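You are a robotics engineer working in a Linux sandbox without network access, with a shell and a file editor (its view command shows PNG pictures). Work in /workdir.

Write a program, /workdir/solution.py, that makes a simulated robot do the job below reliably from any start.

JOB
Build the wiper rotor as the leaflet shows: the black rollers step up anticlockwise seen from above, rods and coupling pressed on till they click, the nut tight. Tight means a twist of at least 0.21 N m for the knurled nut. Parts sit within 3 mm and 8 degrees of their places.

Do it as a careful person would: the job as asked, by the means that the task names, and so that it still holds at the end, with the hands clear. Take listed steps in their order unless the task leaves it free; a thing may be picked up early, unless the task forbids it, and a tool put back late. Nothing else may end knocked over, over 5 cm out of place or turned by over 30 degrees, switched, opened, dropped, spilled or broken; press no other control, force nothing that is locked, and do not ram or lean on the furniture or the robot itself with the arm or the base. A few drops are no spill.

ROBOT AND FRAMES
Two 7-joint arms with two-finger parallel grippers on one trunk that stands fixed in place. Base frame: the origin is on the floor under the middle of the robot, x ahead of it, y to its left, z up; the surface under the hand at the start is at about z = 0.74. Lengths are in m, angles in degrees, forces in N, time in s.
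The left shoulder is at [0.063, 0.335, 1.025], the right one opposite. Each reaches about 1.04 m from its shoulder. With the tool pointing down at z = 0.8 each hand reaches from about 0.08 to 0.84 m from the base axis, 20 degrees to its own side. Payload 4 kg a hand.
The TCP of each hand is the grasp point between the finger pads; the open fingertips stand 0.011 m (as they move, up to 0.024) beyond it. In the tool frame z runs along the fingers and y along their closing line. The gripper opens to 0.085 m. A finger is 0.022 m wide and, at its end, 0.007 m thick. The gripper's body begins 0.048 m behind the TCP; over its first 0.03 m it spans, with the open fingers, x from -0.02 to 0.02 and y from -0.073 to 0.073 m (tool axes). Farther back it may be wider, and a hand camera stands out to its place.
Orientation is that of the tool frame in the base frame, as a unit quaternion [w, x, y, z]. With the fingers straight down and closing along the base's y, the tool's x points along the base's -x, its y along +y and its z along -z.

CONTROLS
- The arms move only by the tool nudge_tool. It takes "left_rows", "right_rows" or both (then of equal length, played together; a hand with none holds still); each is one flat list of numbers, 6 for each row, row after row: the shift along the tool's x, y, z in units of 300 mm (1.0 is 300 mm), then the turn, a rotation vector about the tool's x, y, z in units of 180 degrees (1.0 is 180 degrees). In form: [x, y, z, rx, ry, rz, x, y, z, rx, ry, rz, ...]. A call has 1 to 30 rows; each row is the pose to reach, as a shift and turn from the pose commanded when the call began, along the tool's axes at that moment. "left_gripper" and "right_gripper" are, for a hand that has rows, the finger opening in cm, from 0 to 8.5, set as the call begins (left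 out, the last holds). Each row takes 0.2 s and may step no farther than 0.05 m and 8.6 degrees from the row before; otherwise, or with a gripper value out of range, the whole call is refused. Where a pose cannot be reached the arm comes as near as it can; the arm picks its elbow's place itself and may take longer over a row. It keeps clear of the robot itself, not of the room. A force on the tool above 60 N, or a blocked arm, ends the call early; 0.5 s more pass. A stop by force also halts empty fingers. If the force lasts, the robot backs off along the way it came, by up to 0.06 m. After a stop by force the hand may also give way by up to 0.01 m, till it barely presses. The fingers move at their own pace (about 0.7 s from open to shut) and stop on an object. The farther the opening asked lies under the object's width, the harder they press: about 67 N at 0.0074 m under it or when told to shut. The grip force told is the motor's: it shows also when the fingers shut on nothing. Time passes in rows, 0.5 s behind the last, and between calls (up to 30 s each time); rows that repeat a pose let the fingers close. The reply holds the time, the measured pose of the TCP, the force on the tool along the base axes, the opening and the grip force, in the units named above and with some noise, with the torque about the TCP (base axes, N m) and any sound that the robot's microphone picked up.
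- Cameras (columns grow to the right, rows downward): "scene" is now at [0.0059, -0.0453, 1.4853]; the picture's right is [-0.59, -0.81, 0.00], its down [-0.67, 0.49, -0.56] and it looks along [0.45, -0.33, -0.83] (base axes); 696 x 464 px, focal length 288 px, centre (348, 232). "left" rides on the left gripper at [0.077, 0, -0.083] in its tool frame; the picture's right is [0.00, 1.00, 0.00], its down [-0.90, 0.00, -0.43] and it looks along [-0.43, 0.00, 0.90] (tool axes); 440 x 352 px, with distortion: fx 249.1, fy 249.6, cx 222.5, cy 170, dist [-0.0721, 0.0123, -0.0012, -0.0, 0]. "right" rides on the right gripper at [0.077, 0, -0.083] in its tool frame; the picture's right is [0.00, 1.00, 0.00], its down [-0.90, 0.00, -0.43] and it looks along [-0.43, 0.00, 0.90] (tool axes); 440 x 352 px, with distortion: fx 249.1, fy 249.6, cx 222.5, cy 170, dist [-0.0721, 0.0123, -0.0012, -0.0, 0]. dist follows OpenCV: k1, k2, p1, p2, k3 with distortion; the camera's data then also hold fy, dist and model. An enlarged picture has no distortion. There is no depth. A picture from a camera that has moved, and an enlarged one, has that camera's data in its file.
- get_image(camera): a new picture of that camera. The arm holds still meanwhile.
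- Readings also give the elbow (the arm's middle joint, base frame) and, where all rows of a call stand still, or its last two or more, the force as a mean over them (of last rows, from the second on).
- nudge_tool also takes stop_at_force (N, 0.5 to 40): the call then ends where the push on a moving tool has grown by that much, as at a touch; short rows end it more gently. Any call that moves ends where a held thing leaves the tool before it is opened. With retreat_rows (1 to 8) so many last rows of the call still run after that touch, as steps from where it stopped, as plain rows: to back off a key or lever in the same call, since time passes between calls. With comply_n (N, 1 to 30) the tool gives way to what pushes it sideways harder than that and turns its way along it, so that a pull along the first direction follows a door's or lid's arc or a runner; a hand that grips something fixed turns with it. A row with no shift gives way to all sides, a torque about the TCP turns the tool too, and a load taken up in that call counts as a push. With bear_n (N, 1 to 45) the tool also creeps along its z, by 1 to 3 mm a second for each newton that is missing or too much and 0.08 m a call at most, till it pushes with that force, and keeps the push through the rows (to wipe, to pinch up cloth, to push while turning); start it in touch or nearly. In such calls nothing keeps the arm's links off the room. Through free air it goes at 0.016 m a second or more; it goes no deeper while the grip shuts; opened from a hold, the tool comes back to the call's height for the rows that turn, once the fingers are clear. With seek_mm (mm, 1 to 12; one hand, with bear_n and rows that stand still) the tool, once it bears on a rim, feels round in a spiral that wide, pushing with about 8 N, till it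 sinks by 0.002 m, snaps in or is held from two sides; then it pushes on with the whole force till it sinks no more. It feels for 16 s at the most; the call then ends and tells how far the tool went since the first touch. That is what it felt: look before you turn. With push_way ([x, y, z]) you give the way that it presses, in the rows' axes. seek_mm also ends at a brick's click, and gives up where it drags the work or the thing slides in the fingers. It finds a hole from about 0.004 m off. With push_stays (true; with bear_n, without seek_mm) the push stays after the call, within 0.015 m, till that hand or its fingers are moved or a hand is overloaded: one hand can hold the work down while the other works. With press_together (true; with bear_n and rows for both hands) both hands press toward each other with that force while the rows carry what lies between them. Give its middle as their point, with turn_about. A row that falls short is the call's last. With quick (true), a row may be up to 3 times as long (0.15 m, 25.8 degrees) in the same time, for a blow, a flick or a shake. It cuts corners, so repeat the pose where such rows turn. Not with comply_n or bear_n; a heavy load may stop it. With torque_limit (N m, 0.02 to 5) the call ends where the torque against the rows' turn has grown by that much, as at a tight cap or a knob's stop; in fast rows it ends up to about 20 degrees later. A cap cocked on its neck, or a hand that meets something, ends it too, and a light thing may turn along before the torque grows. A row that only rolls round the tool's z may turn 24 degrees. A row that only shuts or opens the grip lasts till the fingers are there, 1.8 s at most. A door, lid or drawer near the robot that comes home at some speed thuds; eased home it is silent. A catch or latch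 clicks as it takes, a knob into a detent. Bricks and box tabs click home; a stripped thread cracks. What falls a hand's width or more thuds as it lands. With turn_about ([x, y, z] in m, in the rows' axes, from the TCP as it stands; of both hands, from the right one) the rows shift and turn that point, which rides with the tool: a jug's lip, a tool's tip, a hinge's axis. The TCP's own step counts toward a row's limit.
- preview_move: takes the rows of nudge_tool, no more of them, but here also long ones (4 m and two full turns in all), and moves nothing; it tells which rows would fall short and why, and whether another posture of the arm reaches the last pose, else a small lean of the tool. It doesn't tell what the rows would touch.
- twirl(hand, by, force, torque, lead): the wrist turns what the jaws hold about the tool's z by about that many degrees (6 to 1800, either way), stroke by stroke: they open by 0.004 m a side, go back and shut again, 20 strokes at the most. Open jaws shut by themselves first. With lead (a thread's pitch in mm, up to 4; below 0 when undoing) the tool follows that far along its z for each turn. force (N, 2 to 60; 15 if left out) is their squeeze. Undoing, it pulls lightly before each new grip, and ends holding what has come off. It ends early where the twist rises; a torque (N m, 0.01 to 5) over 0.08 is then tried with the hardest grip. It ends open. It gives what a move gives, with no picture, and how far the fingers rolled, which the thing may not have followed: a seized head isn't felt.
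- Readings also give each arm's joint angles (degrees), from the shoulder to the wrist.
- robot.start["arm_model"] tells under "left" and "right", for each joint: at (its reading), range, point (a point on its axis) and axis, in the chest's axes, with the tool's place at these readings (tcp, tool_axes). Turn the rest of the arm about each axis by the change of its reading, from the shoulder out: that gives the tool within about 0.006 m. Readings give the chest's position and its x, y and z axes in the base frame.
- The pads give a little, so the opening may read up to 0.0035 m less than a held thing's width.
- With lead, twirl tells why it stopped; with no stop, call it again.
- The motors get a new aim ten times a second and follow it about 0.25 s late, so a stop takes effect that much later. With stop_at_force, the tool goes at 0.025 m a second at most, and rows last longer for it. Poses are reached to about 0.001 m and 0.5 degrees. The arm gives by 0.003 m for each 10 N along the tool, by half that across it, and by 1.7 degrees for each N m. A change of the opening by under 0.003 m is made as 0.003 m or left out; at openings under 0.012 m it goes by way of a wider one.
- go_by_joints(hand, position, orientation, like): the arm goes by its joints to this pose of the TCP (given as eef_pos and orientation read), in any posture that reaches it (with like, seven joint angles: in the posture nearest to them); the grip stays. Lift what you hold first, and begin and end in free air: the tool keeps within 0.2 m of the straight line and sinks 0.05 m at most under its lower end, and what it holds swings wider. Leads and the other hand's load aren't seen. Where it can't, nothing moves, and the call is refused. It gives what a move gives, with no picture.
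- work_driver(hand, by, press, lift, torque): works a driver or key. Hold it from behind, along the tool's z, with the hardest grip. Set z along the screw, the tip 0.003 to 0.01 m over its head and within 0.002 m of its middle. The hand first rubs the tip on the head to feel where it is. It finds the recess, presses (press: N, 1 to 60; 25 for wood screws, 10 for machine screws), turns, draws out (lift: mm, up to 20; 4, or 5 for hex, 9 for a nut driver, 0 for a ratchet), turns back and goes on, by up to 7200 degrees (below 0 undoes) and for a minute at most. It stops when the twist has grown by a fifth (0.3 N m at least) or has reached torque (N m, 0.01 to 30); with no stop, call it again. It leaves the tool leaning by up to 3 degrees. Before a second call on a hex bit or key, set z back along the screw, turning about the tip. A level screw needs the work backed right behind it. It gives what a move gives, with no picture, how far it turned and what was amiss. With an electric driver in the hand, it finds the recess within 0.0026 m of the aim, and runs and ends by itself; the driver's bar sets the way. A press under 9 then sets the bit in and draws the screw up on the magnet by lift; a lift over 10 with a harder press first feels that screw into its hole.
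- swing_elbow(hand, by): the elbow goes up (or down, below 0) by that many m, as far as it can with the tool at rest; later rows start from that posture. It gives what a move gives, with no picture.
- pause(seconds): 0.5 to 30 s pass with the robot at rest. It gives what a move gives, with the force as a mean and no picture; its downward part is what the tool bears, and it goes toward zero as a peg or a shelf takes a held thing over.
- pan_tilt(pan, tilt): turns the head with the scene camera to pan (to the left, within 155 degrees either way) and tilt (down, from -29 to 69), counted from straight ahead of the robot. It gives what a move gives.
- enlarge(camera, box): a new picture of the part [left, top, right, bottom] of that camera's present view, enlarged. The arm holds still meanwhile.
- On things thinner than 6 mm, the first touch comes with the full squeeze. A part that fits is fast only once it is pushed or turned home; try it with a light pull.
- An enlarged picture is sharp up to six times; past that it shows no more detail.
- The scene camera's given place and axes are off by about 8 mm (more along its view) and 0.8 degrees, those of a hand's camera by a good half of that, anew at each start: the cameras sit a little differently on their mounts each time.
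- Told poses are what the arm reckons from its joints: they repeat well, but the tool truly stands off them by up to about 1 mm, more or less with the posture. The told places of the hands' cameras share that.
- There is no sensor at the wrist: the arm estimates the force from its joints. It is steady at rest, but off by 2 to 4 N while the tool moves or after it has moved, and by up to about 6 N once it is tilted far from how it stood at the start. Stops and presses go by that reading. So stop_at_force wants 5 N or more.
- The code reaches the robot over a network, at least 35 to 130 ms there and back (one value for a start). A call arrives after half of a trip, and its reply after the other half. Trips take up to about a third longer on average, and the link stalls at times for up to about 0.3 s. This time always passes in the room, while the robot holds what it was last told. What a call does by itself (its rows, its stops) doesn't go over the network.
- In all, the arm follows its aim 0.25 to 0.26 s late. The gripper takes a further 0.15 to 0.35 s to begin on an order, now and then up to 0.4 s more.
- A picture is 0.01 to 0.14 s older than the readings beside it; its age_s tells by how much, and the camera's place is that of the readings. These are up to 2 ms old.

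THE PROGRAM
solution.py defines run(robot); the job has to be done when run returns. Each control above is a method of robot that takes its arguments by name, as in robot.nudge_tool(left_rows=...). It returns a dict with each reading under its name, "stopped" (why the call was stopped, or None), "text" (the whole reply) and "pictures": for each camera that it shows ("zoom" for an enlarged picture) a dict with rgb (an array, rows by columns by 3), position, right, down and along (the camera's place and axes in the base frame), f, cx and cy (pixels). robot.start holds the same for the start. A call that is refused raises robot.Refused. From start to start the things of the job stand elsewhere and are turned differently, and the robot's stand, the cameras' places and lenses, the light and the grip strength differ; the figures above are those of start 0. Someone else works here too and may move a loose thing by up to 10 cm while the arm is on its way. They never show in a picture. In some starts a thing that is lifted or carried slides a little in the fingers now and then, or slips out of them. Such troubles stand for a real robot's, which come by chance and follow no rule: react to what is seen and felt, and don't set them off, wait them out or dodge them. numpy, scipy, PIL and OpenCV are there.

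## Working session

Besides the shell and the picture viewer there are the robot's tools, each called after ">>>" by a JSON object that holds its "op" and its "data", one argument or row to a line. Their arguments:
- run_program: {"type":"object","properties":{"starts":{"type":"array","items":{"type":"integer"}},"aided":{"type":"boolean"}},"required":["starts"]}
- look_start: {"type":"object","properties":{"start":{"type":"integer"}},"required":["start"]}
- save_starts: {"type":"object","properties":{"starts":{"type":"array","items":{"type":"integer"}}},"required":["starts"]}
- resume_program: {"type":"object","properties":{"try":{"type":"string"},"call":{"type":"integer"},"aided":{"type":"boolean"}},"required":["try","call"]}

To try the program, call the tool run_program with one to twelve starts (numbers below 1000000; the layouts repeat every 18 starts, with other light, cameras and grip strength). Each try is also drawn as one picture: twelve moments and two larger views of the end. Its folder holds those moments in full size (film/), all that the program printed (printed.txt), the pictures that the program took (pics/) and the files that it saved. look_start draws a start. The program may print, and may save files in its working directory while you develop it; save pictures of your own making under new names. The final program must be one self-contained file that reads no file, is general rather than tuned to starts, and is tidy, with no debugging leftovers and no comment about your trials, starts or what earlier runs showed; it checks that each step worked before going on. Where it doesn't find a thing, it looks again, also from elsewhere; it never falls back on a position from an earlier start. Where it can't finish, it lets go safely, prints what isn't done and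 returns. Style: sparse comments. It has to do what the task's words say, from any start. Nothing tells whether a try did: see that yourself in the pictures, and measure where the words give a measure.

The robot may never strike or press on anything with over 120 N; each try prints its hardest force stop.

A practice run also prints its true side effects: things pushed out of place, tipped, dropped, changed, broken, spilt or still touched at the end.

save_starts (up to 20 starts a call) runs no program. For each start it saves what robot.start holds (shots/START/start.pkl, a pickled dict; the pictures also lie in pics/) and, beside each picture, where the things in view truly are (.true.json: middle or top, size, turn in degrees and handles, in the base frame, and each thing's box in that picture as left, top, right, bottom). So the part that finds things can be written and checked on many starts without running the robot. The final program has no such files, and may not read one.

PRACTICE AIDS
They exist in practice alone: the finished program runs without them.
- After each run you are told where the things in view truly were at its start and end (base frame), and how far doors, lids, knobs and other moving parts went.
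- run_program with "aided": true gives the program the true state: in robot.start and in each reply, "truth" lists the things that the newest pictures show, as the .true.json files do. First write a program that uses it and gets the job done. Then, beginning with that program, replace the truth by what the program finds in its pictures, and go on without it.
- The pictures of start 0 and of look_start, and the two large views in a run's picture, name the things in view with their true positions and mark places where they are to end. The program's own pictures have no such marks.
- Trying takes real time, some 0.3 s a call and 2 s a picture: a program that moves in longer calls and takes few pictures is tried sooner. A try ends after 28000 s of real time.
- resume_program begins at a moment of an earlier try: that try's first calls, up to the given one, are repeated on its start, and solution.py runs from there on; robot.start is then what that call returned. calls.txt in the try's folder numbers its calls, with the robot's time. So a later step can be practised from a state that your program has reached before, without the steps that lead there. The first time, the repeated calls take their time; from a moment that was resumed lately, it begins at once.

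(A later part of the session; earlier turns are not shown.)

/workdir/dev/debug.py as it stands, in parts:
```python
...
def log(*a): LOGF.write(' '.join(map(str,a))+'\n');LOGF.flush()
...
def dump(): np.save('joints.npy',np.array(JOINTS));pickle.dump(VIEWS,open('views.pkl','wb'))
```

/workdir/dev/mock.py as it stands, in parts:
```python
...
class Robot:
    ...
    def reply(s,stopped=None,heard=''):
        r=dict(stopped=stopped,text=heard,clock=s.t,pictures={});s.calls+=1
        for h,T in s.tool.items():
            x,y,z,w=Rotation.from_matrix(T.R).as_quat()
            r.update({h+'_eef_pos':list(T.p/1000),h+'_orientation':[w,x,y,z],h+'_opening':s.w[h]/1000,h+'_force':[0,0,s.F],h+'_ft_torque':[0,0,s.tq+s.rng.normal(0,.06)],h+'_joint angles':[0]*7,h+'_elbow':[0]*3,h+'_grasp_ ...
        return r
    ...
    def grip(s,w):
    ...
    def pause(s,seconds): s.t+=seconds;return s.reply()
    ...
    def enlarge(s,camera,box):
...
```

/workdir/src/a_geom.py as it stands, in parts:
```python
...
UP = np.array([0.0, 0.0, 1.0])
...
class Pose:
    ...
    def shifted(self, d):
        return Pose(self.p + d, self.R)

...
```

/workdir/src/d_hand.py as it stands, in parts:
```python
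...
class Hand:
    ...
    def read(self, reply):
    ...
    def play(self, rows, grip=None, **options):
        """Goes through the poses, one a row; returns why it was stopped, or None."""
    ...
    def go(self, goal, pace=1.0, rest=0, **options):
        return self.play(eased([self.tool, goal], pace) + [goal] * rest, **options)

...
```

```bash
cd /workdir && cat dev/mock.py dev/mm.sh dev/debug.py dev/full.py dev/ik.py dev/load.py dev/build.sh dev/mc.py
```

```text
"""Offline stand-in for the robot: kinematics, crude contacts and a ray-cast picture. usage: mock.py start [solution] [fault...]"""
import sys,os,pickle,json,runpy,time
import numpy as np, cv2
G={}
for f in ('a_geom','b_vision','d_hand','e_plan'): exec(open(f'/workdir/src/{f}.py').read(),G)
globals().update({k:v for k,v in G.items() if not k.startswith('__')})
STEELC,BRASS=(150,150,152),(190,160,70)
TUBES={ROD:[(0,0,0,129,5,0,STEELC),(0,0,129,130.5,4.5,0,STEELC),(0,0,130.5,132,3.8,0,STEELC),(0,0,132,133.5,3.1,0,STEELC),(0,0,133.5,135,2.5,0,(200,200,200))],RING:[(0,0,0,9,10.7,6.3,(190,135,75))],BLACK:[(0,0,0,20,12.8,7.3,(25,25,27))],
 WHITE:[(0,0,0,36,12.8,7.3,(225,225,228))],DISH:[(0,0,0,12,27,24.4,STEELC),(0,0,0,3,25,7,(110,110,112)),(0,0,0,14,12,7.25,STEELC)],
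 NUT:[(0,0,0,17,15.6,6.25,BRASS)],COUPLING:[(0,0,0,22,16.7,0,(220,130,40))],
 SPIDER:[(0,0,0,20,14.5,7.25,STEELC)]+[(s[0],s[1],0,8,11,5.6,STEELC) for s in SOCKETS]}
ROTOR=[(0,0,0,12,60,0,(120,120,124))]+[(x,y,12,20,10.6,6.7,(175,175,178)) for x,y,_ in SOCKETS]+[(x,y,a,b,r-.3,0,STEELC) for x,y,a,b,r in SHAFT.cores]
class Thing:
    def __init__(s,kind,pose): s.kind,s.pose,s.on=kind,pose,False
def cast(eye,D,things,boxes):
    n=len(D);T=(BENCH-eye[2])/np.minimum(D[:,2],-1e-3);C=np.tile(vec(55,88,68),(n,1))
    def put(i,t,ok,col,N):
        ok=ok&(t>1)&(t<T[i]);j=i[ok];T[j]=t[ok];C[j]=vec(*col)*(0.55+0.45*np.clip(N[ok]@vec(.3,.3,.9),-.5,1))[:,None]
    Dn=D/np.linalg.norm(D,axis=1)[:,None]
    def near(c,r):
        v=c-eye;return np.nonzero(v@v-(Dn@v)**2<r*r)[0]
    for tubes,P in things:
        for x,y,z0,z1,r,ri,col in tubes:
            i=near(P((x,y,(z0+z1)/2)),np.hypot(r,(z1-z0)/2)+1)
            if not len(i): continue
            o=P.local(eye)-(x,y,0);d=D[i]@P.R
            for z,sg in((z1,1),(z0,-1)):
                t=(z-o[2])/(d[:,2]+1e-12);q=np.hypot(*(o[:2]+t[:,None]*d[:,:2]).T)
                put(i,t,(q<r)&(q>=ri),col,np.tile(sg*P.R[:,2],(len(i),1)))
            for rr,sg in((r,-1),(ri,1)):
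                if not rr: continue
                a=(d[:,:2]**2).sum(1)+1e-12;b=d[:,:2]@o[:2];disc=b*b-a*(o[:2]@o[:2]-rr*rr)
                t=(-b+sg*np.sqrt(np.maximum(disc,0)))/a;p=o+t[:,None]*d
                put(i,t,(disc>0)&(p[:,2]>z0)&(p[:,2]<z1),vec(*col)*(1 if sg<0 else .6),(-sg*p*(1,1,0)/rr)@P.R.T)
    for lo,hi,P,col in boxes:
        lo,hi=vec(*lo),vec(*hi);i=near(P((lo+hi)/2),norm(hi-lo)/2+1)
        if not len(i): continue
        o=P.local(eye);d=D[i]@P.R+1e-12;a,b=(lo-o)/d,(hi-o)/d;m=np.minimum(a,b);t=m.max(1)
        put(i,t,t<np.maximum(a,b).min(1),col,(-np.eye(3)[m.argmax(1)]*np.sign(d))@P.R.T)
    return C
class Robot:
    class Refused(Exception): pass
    def __init__(s,start,faults):
        s.start=pickle.load(open(f'/workdir/shots/{start%18}/start.pkl','rb'));s.rng=np.random.default_rng(start);s.faults=faults
        th={}
        for c in ['scene','left','right']:
            for t in json.load(open(f'/workdir/shots/{start%18}/pics/000_{c}.true.json'))['things']: th[(t['name'],tuple(t['centre']))]=t
        K={'thrust ring':RING,'short roller':BLACK,'long roller':WHITE,'top spider':SPIDER,'distributor dish':DISH};s.things=[];rods=[]
        for t in th.values():
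            p=vec(1000*t['centre'][0],1000*t['centre'][1],BENCH);yaw=[v for k,v in t.items() if 'turn' in k or 'yaw' in k][0]
            if t['name']=='rotor shaft': s.rotor=upright(p,yaw-90)
            elif t['name']=='guide rod': rods.append(p)
            elif t['name'] in K: s.things.append(Thing(K[t['name']],upright(p,yaw)))
        s.rack=upright(min(rods,key=lambda p:p[1])-(0,60,0));s.things+=[Thing(ROD,upright(s.rack(q))) for q in RACK_SLOTS]
        for k in LOOSE:
            while sum(t.kind is k for t in s.things)<k.count:
                p=s.rack((s.rng.uniform(-400,0),s.rng.uniform(-200,330),0))
                if min(norm(p-t.pose.p)-30*(t.kind is SPIDER) for t in s.things)>62 and norm(p-s.rotor.p)>100: s.things.append(Thing(k,upright(p)))
        s.tool={};s.w={'left':85,'right':85};s.t=0;s.held=None;s.F=0;s.tq=0;s.calls=0;s.pics=0;s.trim=np.r_[s.rng.normal(0,2.5,3),s.rng.normal(0,.3,3)];s.picks=0;s.carry=0;s.sunk=0
        for h in s.w: w,x,y,z=s.start[h+'_orientation'];s.tool[h]=Pose(1000*vec(*s.start[h+'_eef_pos']),Rotation.from_quat([x,y,z,w]).as_matrix())
    def reply(s,stopped=None,heard=''):
        r=dict(stopped=stopped,text=heard,clock=s.t,pictures={});s.calls+=1
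        for h,T in s.tool.items():
            x,y,z,w=Rotation.from_matrix(T.R).as_quat()
            r.update({h+'_eef_pos':list(T.p/1000),h+'_orientation':[w,x,y,z],h+'_opening':s.w[h]/1000,h+'_force':[0,0,s.F],h+'_ft_torque':[0,0,s.tq+s.rng.normal(0,.06)],h+'_joint angles':[0]*7,h+'_elbow':[0]*3,h+'_grasp_force':50})
        return r
    def floor(s,t,free=False):
        q=s.rotor.local(t.pose.p);r=np.hypot(*q[:2]);k=t.kind
        if r>60 or t.pose.lean>20: return BENCH
        below=[o for o in s.things if o is not t and o.on and norm((o.pose.p-t.pose.p)[:2])<4 and o.kind is not ROD]
        if r<2.5: z=max([BENCH+SHOULDER]+[o.pose.p[2]+o.kind.height for o in below]);return z+(getattr(t,'run',THREAD_RUN) if k is NUT else 0)
        if min(norm((q-c)[:2]) for c in SOCKETS)<2.5: return BENCH+ROD_FOOT if k is ROD else max([BENCH+20]+[o.pose.p[2]+o.kind.height for o in below])
        return BENCH+12
    def lay(s,t,p,yaw):
        on=norm((p-s.rotor.p)[:2])<60
        t.pose=Pose((p[0],p[1],BENCH+t.kind.width/2+12*on),turn(UP*yaw)@turn([0,90,0]));t.pose=t.pose.shifted(-t.kind.height/2*t.pose.R[:,2])
    def grip(s,w):
        T=s.tool['right']
        if s.held and w>s.held.kind.width:
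            t=s.held;s.held=None;s.F=s.tq=s.sunk=0;z=s.floor(t);t.on=z>BENCH+12 or z==BENCH+ROD_FOOT
            if t.pose.lean>20: s.lay(t,t.pose((0,0,t.kind.height/2)),bearing(t.pose.R[:,2]))
            else:
                if not t.on and t.pose.p[2]-z>4: print('MOCK drop',t.kind.label,t.pose.p[2]-z)
                xy=min([s.rotor.p]+[s.rotor(c) for c in SOCKETS],key=lambda c:norm((c-t.pose.p)[:2]))[:2] if t.on else t.pose.p[:2]
                t.pose=upright((*xy,z),t.pose.yaw)
        if not s.held:
            for t in s.things:
                a=T.local(t.pose(np.linspace(0,t.kind.height,30)[:,None]*UP));a=a[(abs(a[:,0])<12)&(a[:,2]>-16)&(a[:,2]<tip_reach(t.kind.width)+2)&(abs(a[:,1])<s.w['right']/2)]
                if len(a) and w<t.kind.width:
                    t.pose=t.pose.shifted(-a[0,1]*T.R[:,1]);s.held,s.g=t,T.inverse()*t.pose;s.carry=0;s.picks+=not t.on;break
        s.w['right']=s.held.kind.width-1.5 if s.held else w
    def nudge_tool(s,left_rows=None,right_rows=None,left_gripper=None,right_gripper=None,stop_at_force=None,quick=False,torque_limit=None):
        h='left' if left_rows else 'right';rows=np.array(left_rows or right_rows).reshape(-1,6);assert 1<=len(rows)<=30
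        O=s.tool[h].shifted(-s.sunk*UP*(h=='right'));P=[O]+[O*Pose(300*r[:3],turn(180*r[3:])) for r in rows]
        for a,b in zip(P,P[1:]):
            v=turn_of(a.R.T@b.R);lim=3 if quick else 1
            if norm(b.p-a.p)>50*lim or norm(v)>(24 if norm(v[:2])<.01 else 8.6*lim): print('MOCK refused',norm(b.p-a.p),v);raise s.Refused('row')
        s.t+=.2*len(rows)+.6
        if h=='left':
            s.tool[h]=P[-1];return s.reply()
        if right_gripper is not None: s.grip(10*right_gripper)
        heard='';F0=s.F;tq0=s.tq
        for a,b in zip(P,P[1:]):
            sp=posture(b)
            if sp[0]>734 or abs(sp[2])>175 or sp[1]>120: print('MOCK posture',np.round(sp),b.p.round())
            n=1+int(max(norm(b.p-a.p)/(.5 if stop_at_force else 50),norm(turn_of(a.R.T@b.R))/3*bool(torque_limit)))
            for k in range(1,n+1):
                T=Pose(a.p+(b.p-a.p)*k/n,a.R@turn(turn_of(a.R.T@b.R)*k/n));t=s.held
                if t:
                    yaw=t.pose.yaw;t.pose=T*s.g;s.carry+=norm((T.p-s.tool[h].p)[:2])
                    if t.kind is NUT and t.on:
                        t.run=getattr(t,'run',THREAD_RUN)+wrap(t.pose.yaw-yaw)*THREAD_PITCH/360;s.tq=min(.45,max(0,-t.run*360/THREAD_PITCH*.009),max(0,s.tq-.1*wrap(t.pose.yaw-yaw)))
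                    s.sunk=max(0,s.floor(t)-t.pose.p[2]);s.F=1.7*s.sunk;T=T.shifted(s.sunk*UP);t.pose=T*s.g
                    if t.kind in(ROD,COUPLING) and s.F>11 and F0<=11 and s.floor(t)>BENCH: heard='heard: snap'
                    for f in s.faults:
                        if f==f'drop{s.picks}' and s.carry>60:
                            s.faults=[g for g in s.faults if g!=f];s.held=None;s.w[h]=0;s.tool[h]=T;s.lay(t,t.pose.p+np.r_[s.rng.normal(0,15,2),0],s.rng.uniform(0,360));print('MOCK slip',t.kind.label,t.pose.p.round())
                            return s.reply('the held thing left the tool','heard: thud')
                s.tool[h]=T
                if stop_at_force and s.F-F0>stop_at_force: return s.reply('force',heard)
                if torque_limit and s.tq-tq0>torque_limit: return s.reply('torque',heard)
        return s.reply(None,heard)
    def pause(s,seconds): s.t+=seconds;return s.reply()
    def go_by_joints(s,hand,position,orientation,like):
        w,x,y,z=orientation;s.tool[hand]=Pose(1000*vec(*position),Rotation.from_quat([x,y,z,w]).as_matrix());s.t+=4;return s.reply()
    def enlarge(s,camera,box):
        l,t,r,b=box;k=min(440/(r-l),352/(b-t));W,H=int(round((r-l)*k)),int(round((b-t)*k));f=LENS_F*k*.95;c=((LENS_CENTRE-(l,t))*k-(W/2,H/2))*.95+(W/2,H/2)
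        T=s.tool['right'];told=T*MOUNT;E=told.varied(s.trim);u,v=np.meshgrid(np.arange(W)+.5,np.arange(H)+.5)
        D=np.stack([(u-c[0])/f,(v-c[1])/f,1+0*u],-1).reshape(-1,3)@E.R.T
        boxes=[((-19,-79.5,0),(19,79.5,30),s.rack,(200,200,205))]+[(a,b,T,(40,40,42)) for a,b in gripper_boxes(s.w['right'])[7:]]
        for t in s.things:
            if t.kind is SPIDER: boxes+=[((12,-5.5,0),(35,5.5,8),t.pose*upright((0,0,0),120*j),STEELC) for j in range(3)]
        C=cast(E.p,D,[(TUBES[t.kind],t.pose) for t in s.things]+[(ROTOR,s.rotor)],boxes).reshape(H,W,3)
        rgb=np.clip(cv2.GaussianBlur(C,(0,0),.9)+s.rng.normal(0,1.5,C.shape),0,255).astype(np.uint8);s.pics+=1;s.t+=.2
        return dict(pictures=dict(zoom=dict(rgb=rgb,position=told.p/1000,right=told.R[:,0],down=told.R[:,1],along=told.R[:,2],f=f,cx=c[0],cy=c[1])))
if __name__=='__main__':
    st=int(sys.argv[1]);d=f'/workdir/mock/{st}';os.system(f'rm -rf {d};mkdir -p {d};cp /workdir/solution.py {d}');os.chdir(d);t0=time.time()
    R=Robot(st,sys.argv[2:]);runpy.run_path('solution.py')['run'](R)
    print('MOCK end',st,'on',sum(t.on for t in R.things),'/',len(R.things),'t %.0f calls %d pics %d real %.0f'%(R.t,R.calls,R.pics,time.time()-t0))
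#!/bin/bash
# mm.sh "start [faults]" ... : runs the mock two at a time
export OMP_NUM_THREADS=1 OPENBLAS_NUM_THREADS=1; cd /workdir
printf '%s\n' "$@" | xargs -P2 -I{} bash -c 'python dev/mock.py {} 2>&1 | cut -c1-170 | uniq -c | tail -${N:-12}'

import pickle,time,sys,traceback
np.set_printoptions(precision=1,suppress=True,linewidth=200)
LOGF=open('log.txt','w'); NPIC=[0]; VIEWS=[]; JOINTS=[]
def log(*a): LOGF.write(' '.join(map(str,a))+'\n');LOGF.flush()
def vdict(v): return dict(rgb=v.rgb,position=v.told.p/1000,right=v.told.R[:,0],down=v.told.R[:,1],along=v.told.R[:,2],f=v.f,cx=v.centre[0]+.5,cy=v.centre[1]+.5)
def overlay(v,items,name,text=''):
    im=np.ascontiguousarray(v.rgb[...,::-1])
    for shape,pose,scr in items:
        X,_=v.outline(shape,pose,scr)
        for u in v.pixel(pose(X)): cv2.circle(im,tuple(np.round(u*16).astype(int)),8,(0,0,255),-1,cv2.LINE_AA,4)
    cv2.putText(im,f'{NPIC[0]} {name} {text}',(4,14),0,.45,(0,255,255),1,cv2.LINE_AA)
    cv2.imwrite(f'o{NPIC[0]:03d}.jpg',im,[1,92]);NPIC[0]+=1
_fit=fit
def fit(views,shape,pose,spread,**k):
    out=_fit(views,shape,pose,spread,**k)
    who=sys._getframe(1).f_code.co_name
    if who not in('best_yaw','sight_rack','<listcomp>','calibrate') and 'trim' not in k:
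        v=views[0];sup=v.support(shape,out,k.get('screens',()));d=(k.get('prior') or pose).inverse()*out
        log(f'  [{NPIC[0]}] fit {who}',out.p,'d',d.p,turn_of(d.R),'sup %.2f'%sup,*(['%.2f'%v.support(Shape([r],cores=shape.walls+shape.cores),out) for r in shape.rims[:4]] if who=='see_held' else []))
        overlay(v,[(shape,out,k.get('screens',()))],who,'%.2f'%sup)
    return out
_read=Hand.read; NCALL=[0]
def _r(self,reply):
    s=_read(self,reply)
    snd=[l for l in reply['text'].split('\n') if 'sound' in l.lower() or l.startswith('heard')]
    log(f"{sys._getframe(1).f_code.co_name}<{sys._getframe(2).f_code.co_name}<{sys._getframe(3).f_code.co_name} t={reply['clock']:.1f}",self.tool.p,'F',self.force,'w %.1f g %.0f'%(self.opening,reply[self.side+'_grasp_force']),(s or '')[15:75],*snd)
    if self.side=='right': JOINTS.append(np.r_[self.tool.p,self.tool.R.ravel(),self.joints,1000*vec(*reply['right_elbow'])])
    return s
Hand.read=_r
_snap=Hand.snap
def _s(self,box):
    v=_snap(self,box);VIEWS.append((NPIC[0],vdict(v),self.trim,self.opening));return v
Hand.snap=_s
def dump(): np.save('joints.npy',np.array(JOINTS));pickle.dump(VIEWS,open('views.pkl','wb'))
_print=print
def print(*a): _print(*a);log('PRINT',*a)
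_insist=Job.insist
def _i(self,name,*a):
    log('==',name,'cpu %.0f'%time.process_time());return _insist(self,name,*a)
Job.insist=_i
_cg=Job.choose_grasp
def _c(self,part,seat,*a):
    r=_cg(self,part,seat,*a);log('  grasp',part.pose.p,np.array(r));return r
Job.choose_grasp=_c
_lu=Job.line_up
def _l(self,seat):
    r=_lu(self,seat);log('  lined',np.array(r),'foot',self.rotor.local(self.hand.tool(self.held.pose.p))-seat.foot,'grip',self.held.pose.p);return r
Job.line_up=_l
_gap=Job.gap
def _g(self,seat):
    r=_gap(self,seat);log('  gap %.1f'%r);return r
Job.gap=_g
_tw=Hand.twist
def _t(self,n):
    v=[_tw(self,1) for _ in range(n)];log('  twist',[round(float(x),2) for x in v],'yaw %.0f'%bearing(self.tool.R[:,1]));return np.mean(v)
Hand.twist=_t
_ts=Job.take_stock
def _s2(self,views):
    r=_ts(self,views);log('  stock',r,'trim',self.hand.trim,' '.join('%s(%d,%d,%.1f)'%(p.kind.label[:5],*p.pose.p[:2],p.merit) for p in self.parts));return r
Job.take_stock=_s2
_run=run
def run(robot):
    try: _run(robot)
    except Exception: print(traceback.format_exc()[-600:])
    dump()
exec(open('/workdir/dev/load.py').read())
np.set_printoptions(precision=1)
def data(run):
    J=np.load(f'/workdir/runs/{run}/joints.npy');L=[l for l in open(f'/workdir/runs/{run}/log.txt') if ' t=' in l]
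    L=[L[0]]+L[3:]   # drop the left hand's lines
    return J,L
def chain(s): return Chain(pickle.load(open(f'/workdir/shots/{s%18}/start.pkl','rb')),'right')
def jac(C,q):
    T,P,A=C.forward(q);return T,np.vstack([np.cross(A,T.p-P).T/1000,A.T])
def null(C,q):
    n=np.linalg.svd(jac(C,q)[1])[2][-1];return n
if __name__=='__main__':
  for s in (15,8,14):
    J,L=data(f'014_start{s}');C=chain(s);print(len(J),len(L))
    k=0
    for i in range(1,len(J)):
        if L[i].startswith('play<screw') or L[i].startswith('play<regrip'):
            k+=1
            if k<7 or k>33:
                q0,q1=J[i-1,12:19],J[i,12:19];print(L[i][:12],q0,'->',q1-q0,'n',null(C,(q0+q1)/2).round(2).tolist(),'dot %.1f'%(null(C,(q0+q1)/2)@(q1-q0)))
import glob,pickle,json,sys,time
for _f in sorted(glob.glob('/workdir/src/*.py')): exec(open(_f).read())
sys.path.insert(0,'/workdir/dev')
from mont import mont
np.set_printoptions(precision=2,suppress=True,linewidth=200)
def truth(s):
    th={}
    for c in ['scene','left','right']:
        for t in json.load(open(f'/workdir/shots/{s%18}/pics/000_{c}.true.json'))['things']: th[(t['name'],tuple(t['centre']))]=t
    return list(th.values())
def draw(v,items,k=1):
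    im=cv2.resize(v.rgb[...,::-1],None,fx=k,fy=k,interpolation=cv2.INTER_CUBIC)
    for shape,pose in items:
        X,_=v.outline(shape,pose)
        for u in (v.pixel(pose(X))+.5)*k-.5:
            cv2.circle(im,tuple(np.round(u*16).astype(int)),10,(0,0,255),-1,cv2.LINE_AA,4)
    return im
#!/bin/bash
cd /workdir; cat src/*.py "$@" > solution.py; python -c "import ast;ast.parse(open('solution.py').read())"
exec(open('/workdir/dev/load.py').read())
rng=np.random.default_rng(int(sys.argv[1]));S=seats();bad=0;n=0;t0=time.time()
class H: opening=30
for it in range(int(sys.argv[2])):
    j=Job.__new__(Job);j.hand=H;j.held=None
    j.rack=upright((rng.choice([625,675,725,775]),rng.choice([-245,-245,-295,-345]),740))
    while 1:
        p=j.rack((rng.uniform(-345,-40),rng.uniform(-120,240),0));q=p-j.rack.p
        if 270<norm(p[:2]-(60,-330))<705 and not(q[0]>-95 and q[1]<160): break
    j.rotor=upright(p,rng.uniform(0,360));P=[Part(ROD,upright(j.rack(s))) for s in RACK_SLOTS]
    for k in [SPIDER,DISH,NUT,COUPLING]+[RING,BLACK,WHITE,WHITE]*3:
        for _ in range(999):
            r=k in(SPIDER,DISH,NUT,COUPLING)
            p=j.rack((rng.uniform(-422,15),rng.uniform(-195,220) if r else rng.uniform(-140,440) if rng.random()<.4 else rng.uniform(100,440),0));q=p-j.rack.p
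            rad=lambda k:52 if k is SPIDER else k.width/2
            if 210<norm(p[:2]-(60,-330))<(700 if r else 790) and norm(p-j.rotor.p)>85+rad(k) and not(q[0]>-40-rad(k) and abs(q[1])<100+rad(k)) and all(norm(p-o.pose.p)>rad(k)+rad(o.kind)+20 for o in P): break
        P.append(Part(k,upright(p,rng.uniform(0,360))))
    j.parts=P;j.fitted=[]
    for seat in S:
        n+=1
        for part in sorted((p for p in j.parts if p.kind is seat.kind),key=lambda p:norm(p.pose.p-j.rotor.p)):
            r=j.choose_grasp(part,seat)
            if r[0]<np.inf: break
        else:
            bad+=1;print(it,seat.name,'part',part.pose.p[:2].round(),'rel',(part.pose.p-j.rack.p)[:2].round(),'sh %.0f'%norm(part.pose.p[:2]-(60,-330)),'rotor',j.rotor.p[:2].round(),(j.rotor.p-j.rack.p)[:2].round())
        j.parts.remove(part);j.fitted.append(seat)
        if seat.kind is NUT:
            c=j.cloud();w=max(np.subtract(*j.stroke(seat,t,c)) for t in TILTS[:7])
            if w<90: print(it,'stroke',w,j.rotor.p[:2].round())
print(bad,n,time.time()-t0)
```

View /workdir/runs/014_start8/film.png

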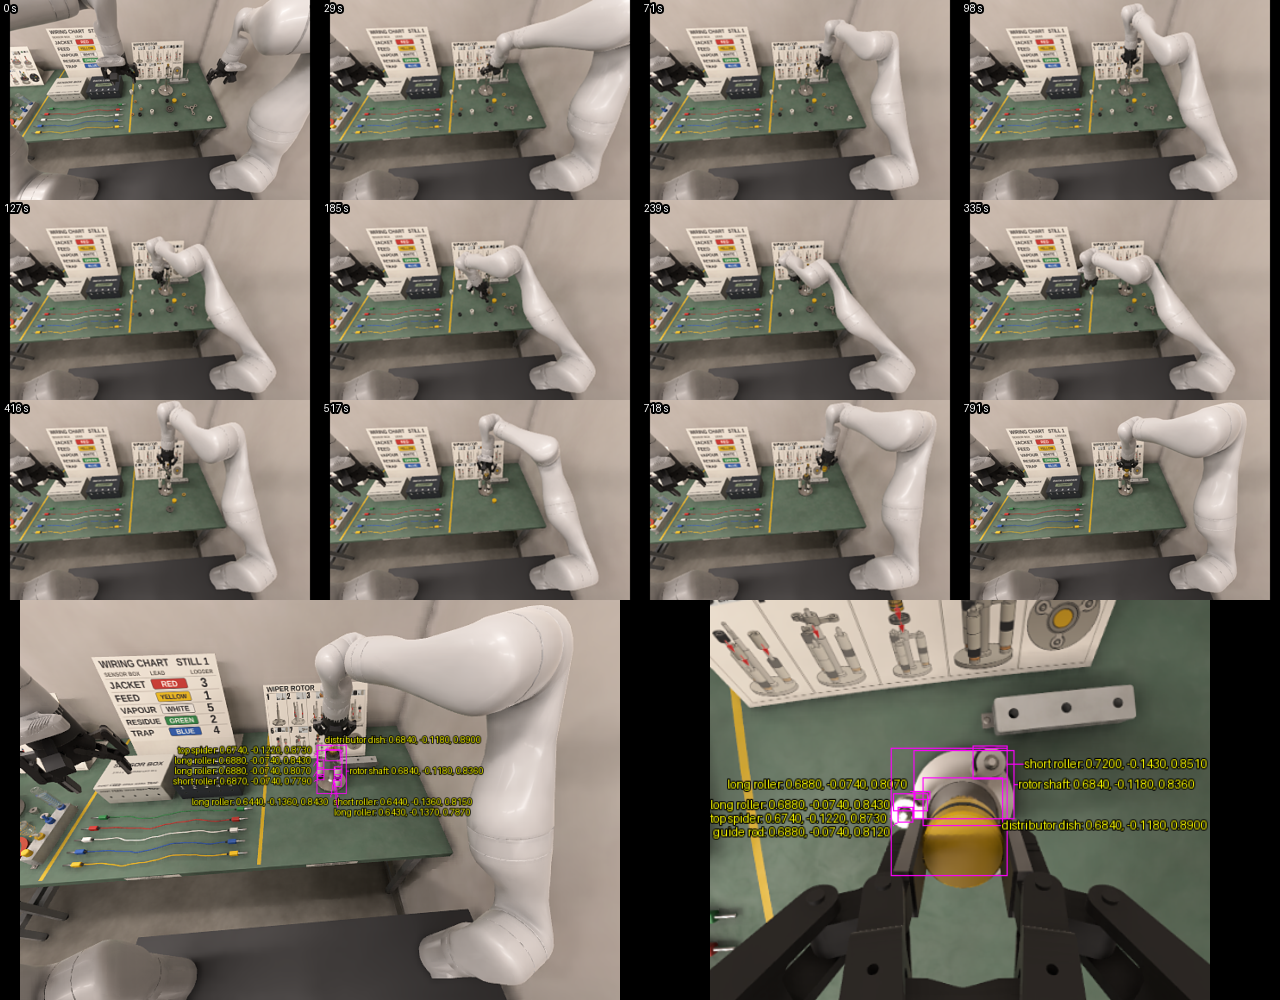

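```bash
cd /workdir && grep -n "== coupling" runs/014_start8/log.txt; awk '/== coupling/{f=1} f' runs/014_start8/log.txt | head -60 | cut -c1-170; sed -n '395,412p' runs/014_start8/calls.txt | cut -c1-150
```

```text
485:== coupling cpu 33
== coupling cpu 33
  grasp [ 566.8 -173.8  740. ] [  0.7 170.   -6. ]
play<travel<pick t=694.5 [ 564.6 -174.7  810.8] F [ 0.3 -0.8 -0.1] w 48.0 g 0 
  [78] fit pick [ 566.6 -175.1  740.2] d [0.2 0.  0.2] [-0.  0. -0.] sup 0.99
play<go<pick t=695.9 [ 564.3 -174.4  790.5] F [ 0.2 -1.7  0. ] w 48.0 g 0 
play<go<pick t=697.3 [ 564.3 -175.2  768.6] F [ 0.7 -2.3  1. ] w 48.0 g 0 
play<grip<close_on t=698.7 [ 564.2 -175.1  768.4] F [ 0.6 -2.2  1.1] w 33.6 g 37 
play<go<lift t=699.9 [ 564.5 -175.   793.2] F [ 0.8  0.1 -1.1] w 33.6 g 37 
play<travel<line_up t=703.2 [ 681.6 -119.8  983.6] F [-0.3 -0.9  0.5] w 33.6 g 37 
  [79] fit see_rotor [ 684.3 -119.3  741.4] d [ 0.3  0.2 -0.1] [ 0.  -0.  -0.8] sup 0.75
  [80] fit see_held [ 683.8 -119.9  955.1] d [ 0.2  0.3 -0.1] [-0.2  0.3  0. ] sup 0.96 0.95
play<line_up<_l t=704.9 [ 682.  -119.6  965.6] F [ 0.3 -0.4  0.5] w 33.6 g 37 
  lined [110.   0.] foot [-0.1  0.2 21.9] grip [-0.8  0.3 28.4]
play<go<insert t=706.4 [ 681.  -120.3  953.7] F [-0.2 -0.7 -1.9] w 33.6 g 37 3 (right hand): the force on the tool changed by as much as 
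  gap 9.9
play<go<insert t=707.7 [ 681.2 -120.4  952.5] F [-3.5 -1.3  0.3] w 33.6 g 37 2 (right hand): the force on the tool changed by as much as 
play<go<insert t=708.9 [ 681.2 -120.4  951.7] F [-3.6 -1.3 -0.4] w 33.6 g 37 2 (right hand): the force on the tool changed by as much as 
play<go<insert t=710.2 [ 681.2 -120.4  951.6] F [-3.8 -1.1 -0.1] w 33.6 g 37 2 (right hand): the force on the tool changed by as much as 
play<go<insert t=711.5 [ 681.2 -120.4  951.5] F [-3.7 -0.9 -0.5] w 33.6 g 37 2 (right hand): the force on the tool changed by as much as 
play<go<insert t=712.7 [ 681.2 -120.4  951.4] F [-4.1 -0.8  0. ] w 33.6 g 37 2 (right hand): the force on the tool changed by as much as 
play<go<lift t=714.1 [ 681.6 -119.1 1006. ] F [ 0.5 -0.9 -0.8] w 33.6 g 37 
PRINT coupling: the coupling did not click
play<travel<line_up t=715.8 [ 682.6 -120.   984. ] F [-1.4 -1.4  0.8] w 33.6 g 37 
  [81] fit see_rotor [ 684.  -119.7  741.5] d [-0.4  0.2  0.1] [ 0.  -0.   0.1] sup 0.77
play<travel<inspect t=717.8 [ 669.2 -238.1  984.3] F [-0.1 -0.5 -0.8] w 33.6 g 37 
  [82] fit see_held [ 671.1 -238.8  956.2] d [ 0.3  0.1 -0.2] [-0.1 -0.4 -0. ] sup 0.99 0.98
  [83] fit see_held [ 671.1 -238.8  956.2] d [ 0.3  0.1 -0.2] [-0.1 -0.4 -0. ] sup 0.99 0.98
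  [84] fit see_held [ 670.6 -238.8  954. ] d [ 0.2  0.1 -0. ] [ 0.  -1.8  0. ] sup 0.62 0.57
  [85] fit see_held [ 669.5 -239.1  962. ] d [-0.1  0.   0.8] [ 0.  -0.6 -0. ] sup 0.79 0.95
play<travel<line_up t=720.0 [ 683.4 -119.7  983.8] F [ 0.  -0.2 -0.6] w 33.6 g 36 
  [86] fit see_rotor [ 683.9 -119.1  740.8] d [-0.2  0.1 -0.7] [ 0. -0.  0.] sup 0.72
play<line_up<_l t=721.5 [ 682.2 -118.1  964.5] F [ 0.1 -2.   1.5] w 33.6 g 37 
  lined [90.  0.] foot [ 0.2 -0.  21.1] grip [-1.2  0.5 28.6]
play<go<insert t=723.1 [ 680.9 -119.   951.8] F [ 0.6 -0.1 -5. ] w 33.6 g 37 3 (right hand): the force on the tool changed by as much as 
  gap 8.4
play<go<insert t=724.1 [ 680.9 -119.   951.8] F [-5.5 -1.5  7.4] w 33.6 g 36 
play<go<insert t=725.4 [ 680.8 -118.8  950.2] F [-2.7 -1.3 -0.8] w 33.6 g 37 2 (right hand): the force on the tool changed by as much as 
play<go<insert t=726.6 [ 680.8 -118.8  950.2] F [-3.4 -1.  -0.2] w 33.6 g 37 2 (right hand): the force on the tool changed by as much as 
play<go<insert t=727.7 [ 680.9 -118.8  950.2] F [-3.2 -1.1 -0.4] w 33.6 g 36 2 (right hand): the force on the tool changed by as much as 
play<go<insert t=729.0 [ 680.9 -118.8  950.1] F [-4.4 -1.1 -0.1] w 33.6 g 38 2 (right hand): the force on the tool changed by as much as 
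play<go<lift t=730.3 [ 681.6 -118.  1004.3] F [ 0.3 -1.3 -0.9] w 33.6 g 37 
PRINT coupling: the coupling did not click
play<travel<line_up t=731.6 [ 683.2 -118.3  984. ] F [ 0.3 -0.4  0.5] w 33.6 g 37 
  [87] fit see_rotor [ 684.1 -119.2  741.1] d [-0.1 -0.2  0.3] [ 0. -0. -0.] sup 0.74
play<travel<inspect t=734.4 [ 669.5 -236.5  985.2] F [ 0.1 -0.7  0.1] w 33.6 g 37 
  [88] fit see_held [ 671.4 -237.3  957.1] d [ 0.1 -0.   0.1] [ 0.  -0.5  0. ] sup 0.99 0.98
  [89] fit see_held [ 671.4 -237.3  957.1] d [ 0.1 -0.   0.1] [ 0.  -0.5  0. ] sup 0.99 0.98
  [90] fit see_held [ 670.6 -237.2  954.4] d [ 0.   0.  -0.1] [ 0.  -0.9  0. ] sup 0.64 0.60
  [91] fit see_held [ 670.5 -237.3  960.5] d [-0.5  0.1 -1. ] [-0.   2.6  0. ] sup 1.00 1.00
play<travel<line_up t=737.3 [ 683.1 -120.2  982.7] F [-0.7 -0.5 -0.3] w 33.6 g 37 
  [92] fit see_rotor [ 684.2 -119.4  741.1] d [-0.2 -0.1  0. ] [ 0. -0. -0.] sup 0.74
play<line_up<_l t=738.8 [ 681.8 -118.9  965.4] F [-0.1 -1.5  0.2] w 33.6 g 37 
  lined [90.  0.] foot [-0.2  0.3 21.7] grip [-1.3  0.4 28.6]
play<go<insert t=740.3 [ 680.8 -119.2  951.8] F [-1.1 -0.2 -2.7] w 33.6 g 36 3 (right hand): the force on the tool changed by as much as 
  gap 8.1
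play<go<insert t=741.6 [ 680.8 -119.2  951.8] F [-2.4 -1.2 -0.1] w 33.6 g 37 2 (right hand): the force on the tool changed by as much as 
play<go<insert t=743.0 [ 680.8 -119.2  951.6] F [-3.2 -1.  -0.5] w 33.6 g 37 2 (right hand): the force on the tool changed by as much as 
play<go<insert t=744.2 [ 680.8 -119.3  951.6] F [-4.  -1.4  0.3] w 33.6 g 37 2 (right hand): the force on the tool changed by as much as 
play<go<insert t=745.4 [ 680.9 -119.2  951.5] F [-3.6 -1.  -0.3] w 33.6 g 37 2 (right hand): the force on the tool changed by as much as 
play<go<insert t=746.7 [ 680.9 -119.3  951.5] F [-3.8 -1.1  0.3] w 33.6 g 37 2 (right hand): the force on the tool changed by as much as 
395 690.2 s nudge_tool
396 691.4 s nudge_tool
397 691.5 s enlarge
398 694.5 s nudge_tool
399 694.6 s enlarge
400 695.9 s nudge_tool
401 697.3 s nudge_tool
402 698.7 s nudge_tool
403 699.9 s nudge_tool
404 703.2 s nudge_tool
405 703.3 s enlarge
406 703.7 s enlarge
407 704.9 s nudge_tool
408 706.4 s nudge_tool
409 707.7 s nudge_tool
410 708.9 s nudge_tool
411 710.2 s nudge_tool
412 711.5 s nudge_tool
```

```bash
cd /workdir && cat dev/e5.py dev/e6.py | head -80; ls runs; ls runs/014_start8 | head -20; ls runs/014_start8/pics | tail -5
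```

```text
def run(robot):
  try:
    J=Job(robot);J.prepare();H=J.hand
    log('trim',H.trim,[(p.kind.label,p.pose.p) for p in J.parts])
    for i,seat in enumerate(seats()):
        log('==',seat.name)
        foot=lambda:log('foot',(H.tool*J.held.pose).p-J.rotor(seat.foot))
        part=min([p for p in J.parts if p.kind is seat.kind],key=lambda p:p.pose.p[0])
        J.pick(part,seat)
        yaw,short=J.line_up(seat);log('yaw',yaw,'short',short,'lean',H.tool.lean);foot()
        H.heard=''
        H.go(J.seated_tool(seat,yaw,short or -4),stop_at_force=7);foot()
        if seat.kind in(ROD,COUPLING):
            for k in range(3):
                if 'snap' in H.heard or 'click' in H.heard: break
                H.go(H.tool.shifted(-10*UP),stop_at_force=12);foot()
        if seat.kind is NUT:
            for k in range(3):
                z=H.tool.p[2]
                r=robot.twirl(hand='right',by=1800,force=20,torque=0.35,lead=2.0);H.read(r);log(r['text'][r['text'].index('head pan'):],H.tool.p[2]-z,H.torque*10)
                pickle.dump(r['text'],open('tw.pkl','wb'))
                H.look(J.rotor(seat.foot+10*UP),40)
                if r['stopped']: break
        J.let_go(seat)
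        J.check(seat)
  except Exception: log(traceback.format_exc())
  dump()
def run(robot):
  try:
    H=Hand(robot,'right');np.set_printoptions(precision=2)
    axis=H.tool.p.copy();z0=axis[2];R0=H.tool.R
    def at(j,z): return Pose((axis[0],axis[1],z),turn(UP*j)@R0)
    def ang(near): return near+wrap(bearing(H.tool.R[:,1])-bearing(R0[:,1])-near)
    def tq():
        H.read(robot.pause(seconds=0.6));return H.torque[2]
    def truth():
        r=robot.enlarge(camera='right',box=[150,120,300,240]);log([(t['name'],t['centre'],t['yaw']) for t in r.get('truth',[]) if 'nut' in t['name'] or 'rotor' in t['name']])
    def roll(a,b,za,zb,step=22,**k):
        n=int(abs(a-b)/step)+2
        return H.play([at(j,z) for j,z in zip(np.linspace(a,b,n)[1:],np.linspace(za,zb,n)[1:])],**k)
    j,z=0,z0;turned=0
    for k in range(6):
        H.grip(42);roll(j,160,z,z);H.grip(0)
        roll(160,-160,z,z-1.75*320/360);j=-160;z-=1.75*320/360;turned+=320
        log('turned',turned,'T',H.torque,'j',H.joints,'down',z0-H.tool.p[2])
    H.grip(42);roll(j,160,z,z);H.grip(0);j=160;t0=tq()
    H.play([H.tool.shifted(-UP*d) for d in (4,8,12)]);log('t0',t0,tq())
    z=H.tool.p[2]
    s=roll(160,-80,z,z-1.2,step=8,torque_limit=0.3);j=ang(40);log('stop',s,j,H.torque,tq(),tq(),H.force);truth()
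    for i in range(25):
        z=H.tool.p[2];roll(ang(j),ang(j)-4,z,z,step=2.1);j=ang(j)
        t=tq();log('T',t,'ang %.1f'%j,'down %.1f'%(z0-H.tool.p[2]),H.force)
        if i%4==3: truth()
        if abs(t-t0)>1.2: break
    truth()
    for i in range(10):
        z=H.tool.p[2];roll(ang(j),ang(j)+3,z,z,step=2.1);j=ang(j);log('undo T',tq(),'ang %.1f'%j)
    truth()
  except Exception: log(traceback.format_exc())
  dump()
002_start1
003_start4
004_start4
005_start0
005_start1
005_start12
005_start13
005_start17
005_start2
005_start5
005_start8
006_start0
006_start1
006_start15
006_start4
007_start4
008_start2
008_start22
008_start5
009_start2
009_start4
009_start5
010_start2
011_start2
012_start2
013_start0
013_start1
013_start13
013_start15
013_start4
013_start8
014_start0
014_start1
014_start14
014_start15
014_start4
014_start8
calls.txt
film
film.png
joints.npy
log.txt
o000.jpg
o001.jpg
o002.jpg
o003.jpg
o004.jpg
o005.jpg
o006.jpg
o007.jpg
o008.jpg
o009.jpg
o010.jpg
o011.jpg
o012.jpg
o013.jpg
o014.jpg
523_zoom.png
525_zoom.json
525_zoom.png
527_zoom.json
527_zoom.png
```

```bash
cd /workdir && cat > dev/e7.py <<'EOF'
def run(robot):
  try:
    H=Hand(robot,'right');np.set_printoptions(precision=2)
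    def truth():
        r=robot.enlarge(camera='right',box=[130,130,320,290]);log([(t['name'],t['centre']) for t in r.get('truth',[]) if t['name'][-3:] in('nut','ing','aft')])
    truth()
    for n in (8,12,16,20,25,30,35,40,45):
        way=[float(v) for v in H.tool.R.T@-UP]
        H.play([H.tool]*5,bear_n=n,push_way=way);log('bear',n,H.reply['text'][H.reply['text'].index('head pan'):][:400])
        if 'snap' in H.heard or 'click' in H.heard: break
    truth()
    H.read(robot.pause(seconds=1))
    H.grip(44);H.go(H.tool.shifted(50*UP));truth()
    for by in (0.05,0.2,-0.05,-0.05,0.03,0.3):
        j=H.joints;e=H.reply['right_elbow']
        try:
            r=robot.swing_elbow(hand='right',by=by);H.read(r);log('swing',by,j,'->',H.joints,e,r['right_elbow'],r['stopped'],r['text'][:200])
        except robot.Refused as x: log('refused',by,x)
  except Exception: log(traceback.format_exc())
  dump()
EOF
dev/build.sh dev/debug.py dev/e7.py
```

```text
(no output)
```

>>> {"op": "resume_program", "data": {
  "try": "014_start8",
  "call": 408,
  "aided": true
}}

```text
start 8: the program ran to its end; ended at 729 s after 17 calls; force stops 0; side effects: none; picture: runs/015_start8/film.png
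truly, at the start (base frame, m): rotor shaft middle [0.682, -0.119, 0.836], turned 175.0 degrees; thrust ring middle [0.588, 0.126, 0.744], turned 124.0 degrees; short roller middle [0.467, 0.087, 0.75], turned 154.0 degrees; long roller middle [0.726, 0.09, 0.758], turned 109.0 degrees; long roller middle [0.393, -0.387, 0.758], turned -126.0 degrees; thrust ring middle [0.514, 0.08, 0.744], turned -23.0 degrees; long roller middle [0.783, -0.063, 0.758], turned -130.0 degrees; short roller middle [0.375, -0.155, 0.75], turned -106.0 degrees; long roller middle [0.674, 0.158, 0.758], turned -4.0 degrees; thrust ring middle [0.474, 0.14, 0.744], turned -22.0 degrees; long roller middle [0.476, 0.0, 0.758], turned 64.0 degrees; long roller middle [0.664, -0.014, 0.758], turned 42.0 degrees; short roller middle [0.573, -0.119, 0.75], turned 107.0 degrees; top spider middle [0.479, -0.291, 0.75], turned -86.0 degrees; distributor dish middle [0.496, -0.13, 0.747], turned -5.0 degrees; guide rod middle [0.775, -0.185, 0.807], turned -90.0 degrees
truly, at the end (base frame, m): rotor shaft middle [0.683, -0.118, 0.836], turned 175.0 degrees; thrust ring middle [0.643, -0.137, 0.765], turned 138.0 degrees; short roller middle [0.644, -0.136, 0.815], turned 150.0 degrees; long roller middle [0.688, -0.074, 0.807], turned 23.0 degrees; long roller middle [0.644, -0.135, 0.843], turned -84.0 degrees; thrust ring middle [0.688, -0.074, 0.765], turned -93.0 degrees; long roller middle [0.719, -0.143, 0.787], turned -17.0 degrees; short roller middle [0.72, -0.143, 0.851], turned -72.0 degrees; long roller middle [0.688, -0.074, 0.843], turned -101.0 degrees; thrust ring middle [0.719, -0.143, 0.765], turned -129.0 degrees; long roller middle [0.719, -0.143, 0.823], turned -22.0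 degrees; long roller middle [0.643, -0.137, 0.787], turned 31.0 degrees; short roller middle [0.687, -0.074, 0.779], turned 151.0 degrees; top spider middle [0.674, -0.122, 0.873], turned -66.0 degrees; distributor dish middle [0.684, -0.118, 0.89], turned -12.0 degrees; guide rod middle [0.687, -0.074, 0.812], turned -155.0 degrees
```

```bash
cd /workdir && cat runs/015_start8/log.txt | cut -c1-420; ls runs/015_start8/pics
```

```text
__init__<run<<module> t=706.4 [ 680.7 -118.9  953.6] F [-0.2 -0.7 -1.9] w 33.6 g 38 3 (right hand): the force on the tool changed by as much as 
[('rotor shaft', [0.683, -0.118, 0.836]), ('thrust ring', [0.643, -0.137, 0.765]), ('thrust ring', [0.688, -0.074, 0.765]), ('thrust ring', [0.719, -0.143, 0.765])]
play<run<<module> t=708.1 [ 680.9 -118.9  952.5] F [-4.6 -3.4  6.5] w 33.6 g 37 
bear 8 head pan, tilt: [-5.3, 52.4]
play<run<<module> t=709.7 [ 681.  -119.1  951.7] F [-6.7 -3.4 12. ] w 33.6 g 37 
bear 12 head pan, tilt: [-5.3, 52.4]
play<run<<module> t=711.2 [ 680.5 -118.9  950.6] F [-7.1 -4.3 15.4] w 33.6 g 37 
bear 16 head pan, tilt: [-5.3, 52.4]
play<run<<module> t=712.8 [ 680.7 -119.   949.9] F [-9.  -3.9 19.8] w 33.6 g 37 
bear 20 head pan, tilt: [-5.3, 52.4]
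play<run<<module> t=714.4 [ 681.  -119.1  946. ] F [-9.5 -4.4 23.4] w 33.6 g 36  heard: snap
bear 25 head pan, tilt: [-5.3, 52.4]
heard: snap
[('rotor shaft', [0.683, -0.118, 0.836]), ('thrust ring', [0.643, -0.137, 0.765]), ('thrust ring', [0.688, -0.074, 0.765]), ('thrust ring', [0.719, -0.143, 0.764])]
run<<module><_run_code t=716.0 [ 681.  -119.1  945.9] F [-8.6 -4.8 23.6] w 33.6 g 37 
play<grip<run t=718.2 [ 680.9 -119.1  945.9] F [ 1.  -1.1 -0.3] w 43.7 g 0 
play<go<run t=719.4 [ 682.1 -118.2  974.9] F [ 0.3 -0.7 -0.3] w 43.7 g 0 
[('rotor shaft', [0.683, -0.118, 0.836]), ('thrust ring', [0.643, -0.137, 0.765]), ('thrust ring', [0.688, -0.074, 0.765]), ('thrust ring', [0.719, -0.143, 0.765])]
run<<module><_run_code t=720.4 [ 682.2 -118.4  974.6] F [ 0.2 -0.6 -0.1] w 43.7 g 0 
swing 0.05 [ 13.4  49.5 -16.3  45.1  13.6  81.4 -11.4] -> [ 13.4  49.5 -16.3  45.   13.6  81.4 -11.4] [0.371, -0.262, 1.3] [0.3711, -0.2622, 1.299] None clock: 720.4
left_eef_pos: [0.3997, 0.3996, 1.1195]
left_orientation: [0.001, -0.258, 0.966, -0.003]
left_force: [1.2, 2.3, 1.1]
left_ft_torque: [-0.26, 0.17, 0.17]
left_opening: 0.0852
left_grasp_for
run<<module><_run_code t=721.2 [ 682.2 -118.4  974.7] F [ 0.3 -0.5 -0.1] w 43.7 g 0 
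swing 0.2 [ 13.4  49.5 -16.3  45.   13.6  81.4 -11.4] -> [ 13.4  49.5 -16.3  45.   13.6  81.4 -11.4] [0.3711, -0.2622, 1.299] [0.3709, -0.2622, 1.3] None clock: 721.2
left_eef_pos: [0.3997, 0.3997, 1.1195]
left_orientation: [0.001, -0.258, 0.966, -0.003]
left_force: [1.2, 2.3, 1.1]
left_ft_torque: [-0.25, 0.18, 0.18]
left_opening: 0.0852
left_grasp_for
run<<module><_run_code t=723.5 [ 682.3 -118.6  974.5] F [ 0.5 -0.2 -0.5] w 43.7 g 0 
swing -0.05 [ 13.4  49.5 -16.3  45.   13.6  81.4 -11.4] -> [  2.   58.1 -60.   44.2  50.1  89.9 -25.7] [0.3709, -0.2622, 1.3] [0.4141, -0.3258, 1.2519] None clock: 723.5
left_eef_pos: [0.3997, 0.3996, 1.1195]
left_orientation: [0.001, -0.258, 0.966, -0.003]
left_force: [1.1, 2.3, 1.0]
left_ft_torque: [-0.26, 0.15, 0.18]
left_opening: 0.0852
left_grasp_for
run<<module><_run_code t=725.2 [ 682.4 -118.5  974.3] F [ 1.  -0.8  0.4] w 43.7 g 0 
swing -0.05 [  2.   58.1 -60.   44.2  50.1  89.9 -25.7] -> [ -0.2  66.1 -85.4  44.   72.9  99.4 -31.3] [0.4141, -0.3258, 1.2519] [0.442, -0.3421, 1.2011] None clock: 725.2
left_eef_pos: [0.3997, 0.3997, 1.1196]
left_orientation: [0.001, -0.258, 0.966, -0.003]
left_force: [1.2, 2.3, 1.0]
left_ft_torque: [-0.27, 0.16, 0.17]
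left_opening: 0.0852
left_grasp_for
run<<module><_run_code t=726.5 [ 682.4 -118.1  974.6] F [ 0.1 -0.4 -0.4] w 43.7 g 0 
swing 0.03 [ -0.2  66.1 -85.4  44.   72.9  99.4 -31.3] -> [  0.6  61.4 -71.2  44.1  60.   93.7 -28.5] [0.442, -0.3421, 1.2011] [0.427, -0.3361, 1.231] None clock: 726.5
left_eef_pos: [0.3997, 0.3997, 1.1195]
left_orientation: [0.001, -0.258, 0.966, -0.003]
left_force: [1.2, 2.3, 1.0]
left_ft_torque: [-0.26, 0.16, 0.18]
left_opening: 0.0852
left_grasp_for
run<<module><_run_code t=729.0 [ 682.4 -118.3  975. ] F [ 0.  -0.8 -0.8] w 43.7 g 0 
swing 0.3 [  0.6  61.4 -71.2  44.1  60.   93.7 -28.5] -> [ 11.8  50.  -20.9  45.   17.3  81.8 -13.1] [0.427, -0.3361, 1.231] [0.3751, -0.27, 1.2971] None clock: 729.0
left_eef_pos: [0.3997, 0.3997, 1.1195]
left_orientation: [0.001, -0.258, 0.966, -0.003]
left_force: [1.2, 2.3, 0.9]
left_ft_torque: [-0.25, 0.18, 0.17]
left_opening: 0.0852
left_grasp_for
457_zoom.json
457_zoom.png
463_zoom.json
463_zoom.png
468_zoom.json
468_zoom.png
```

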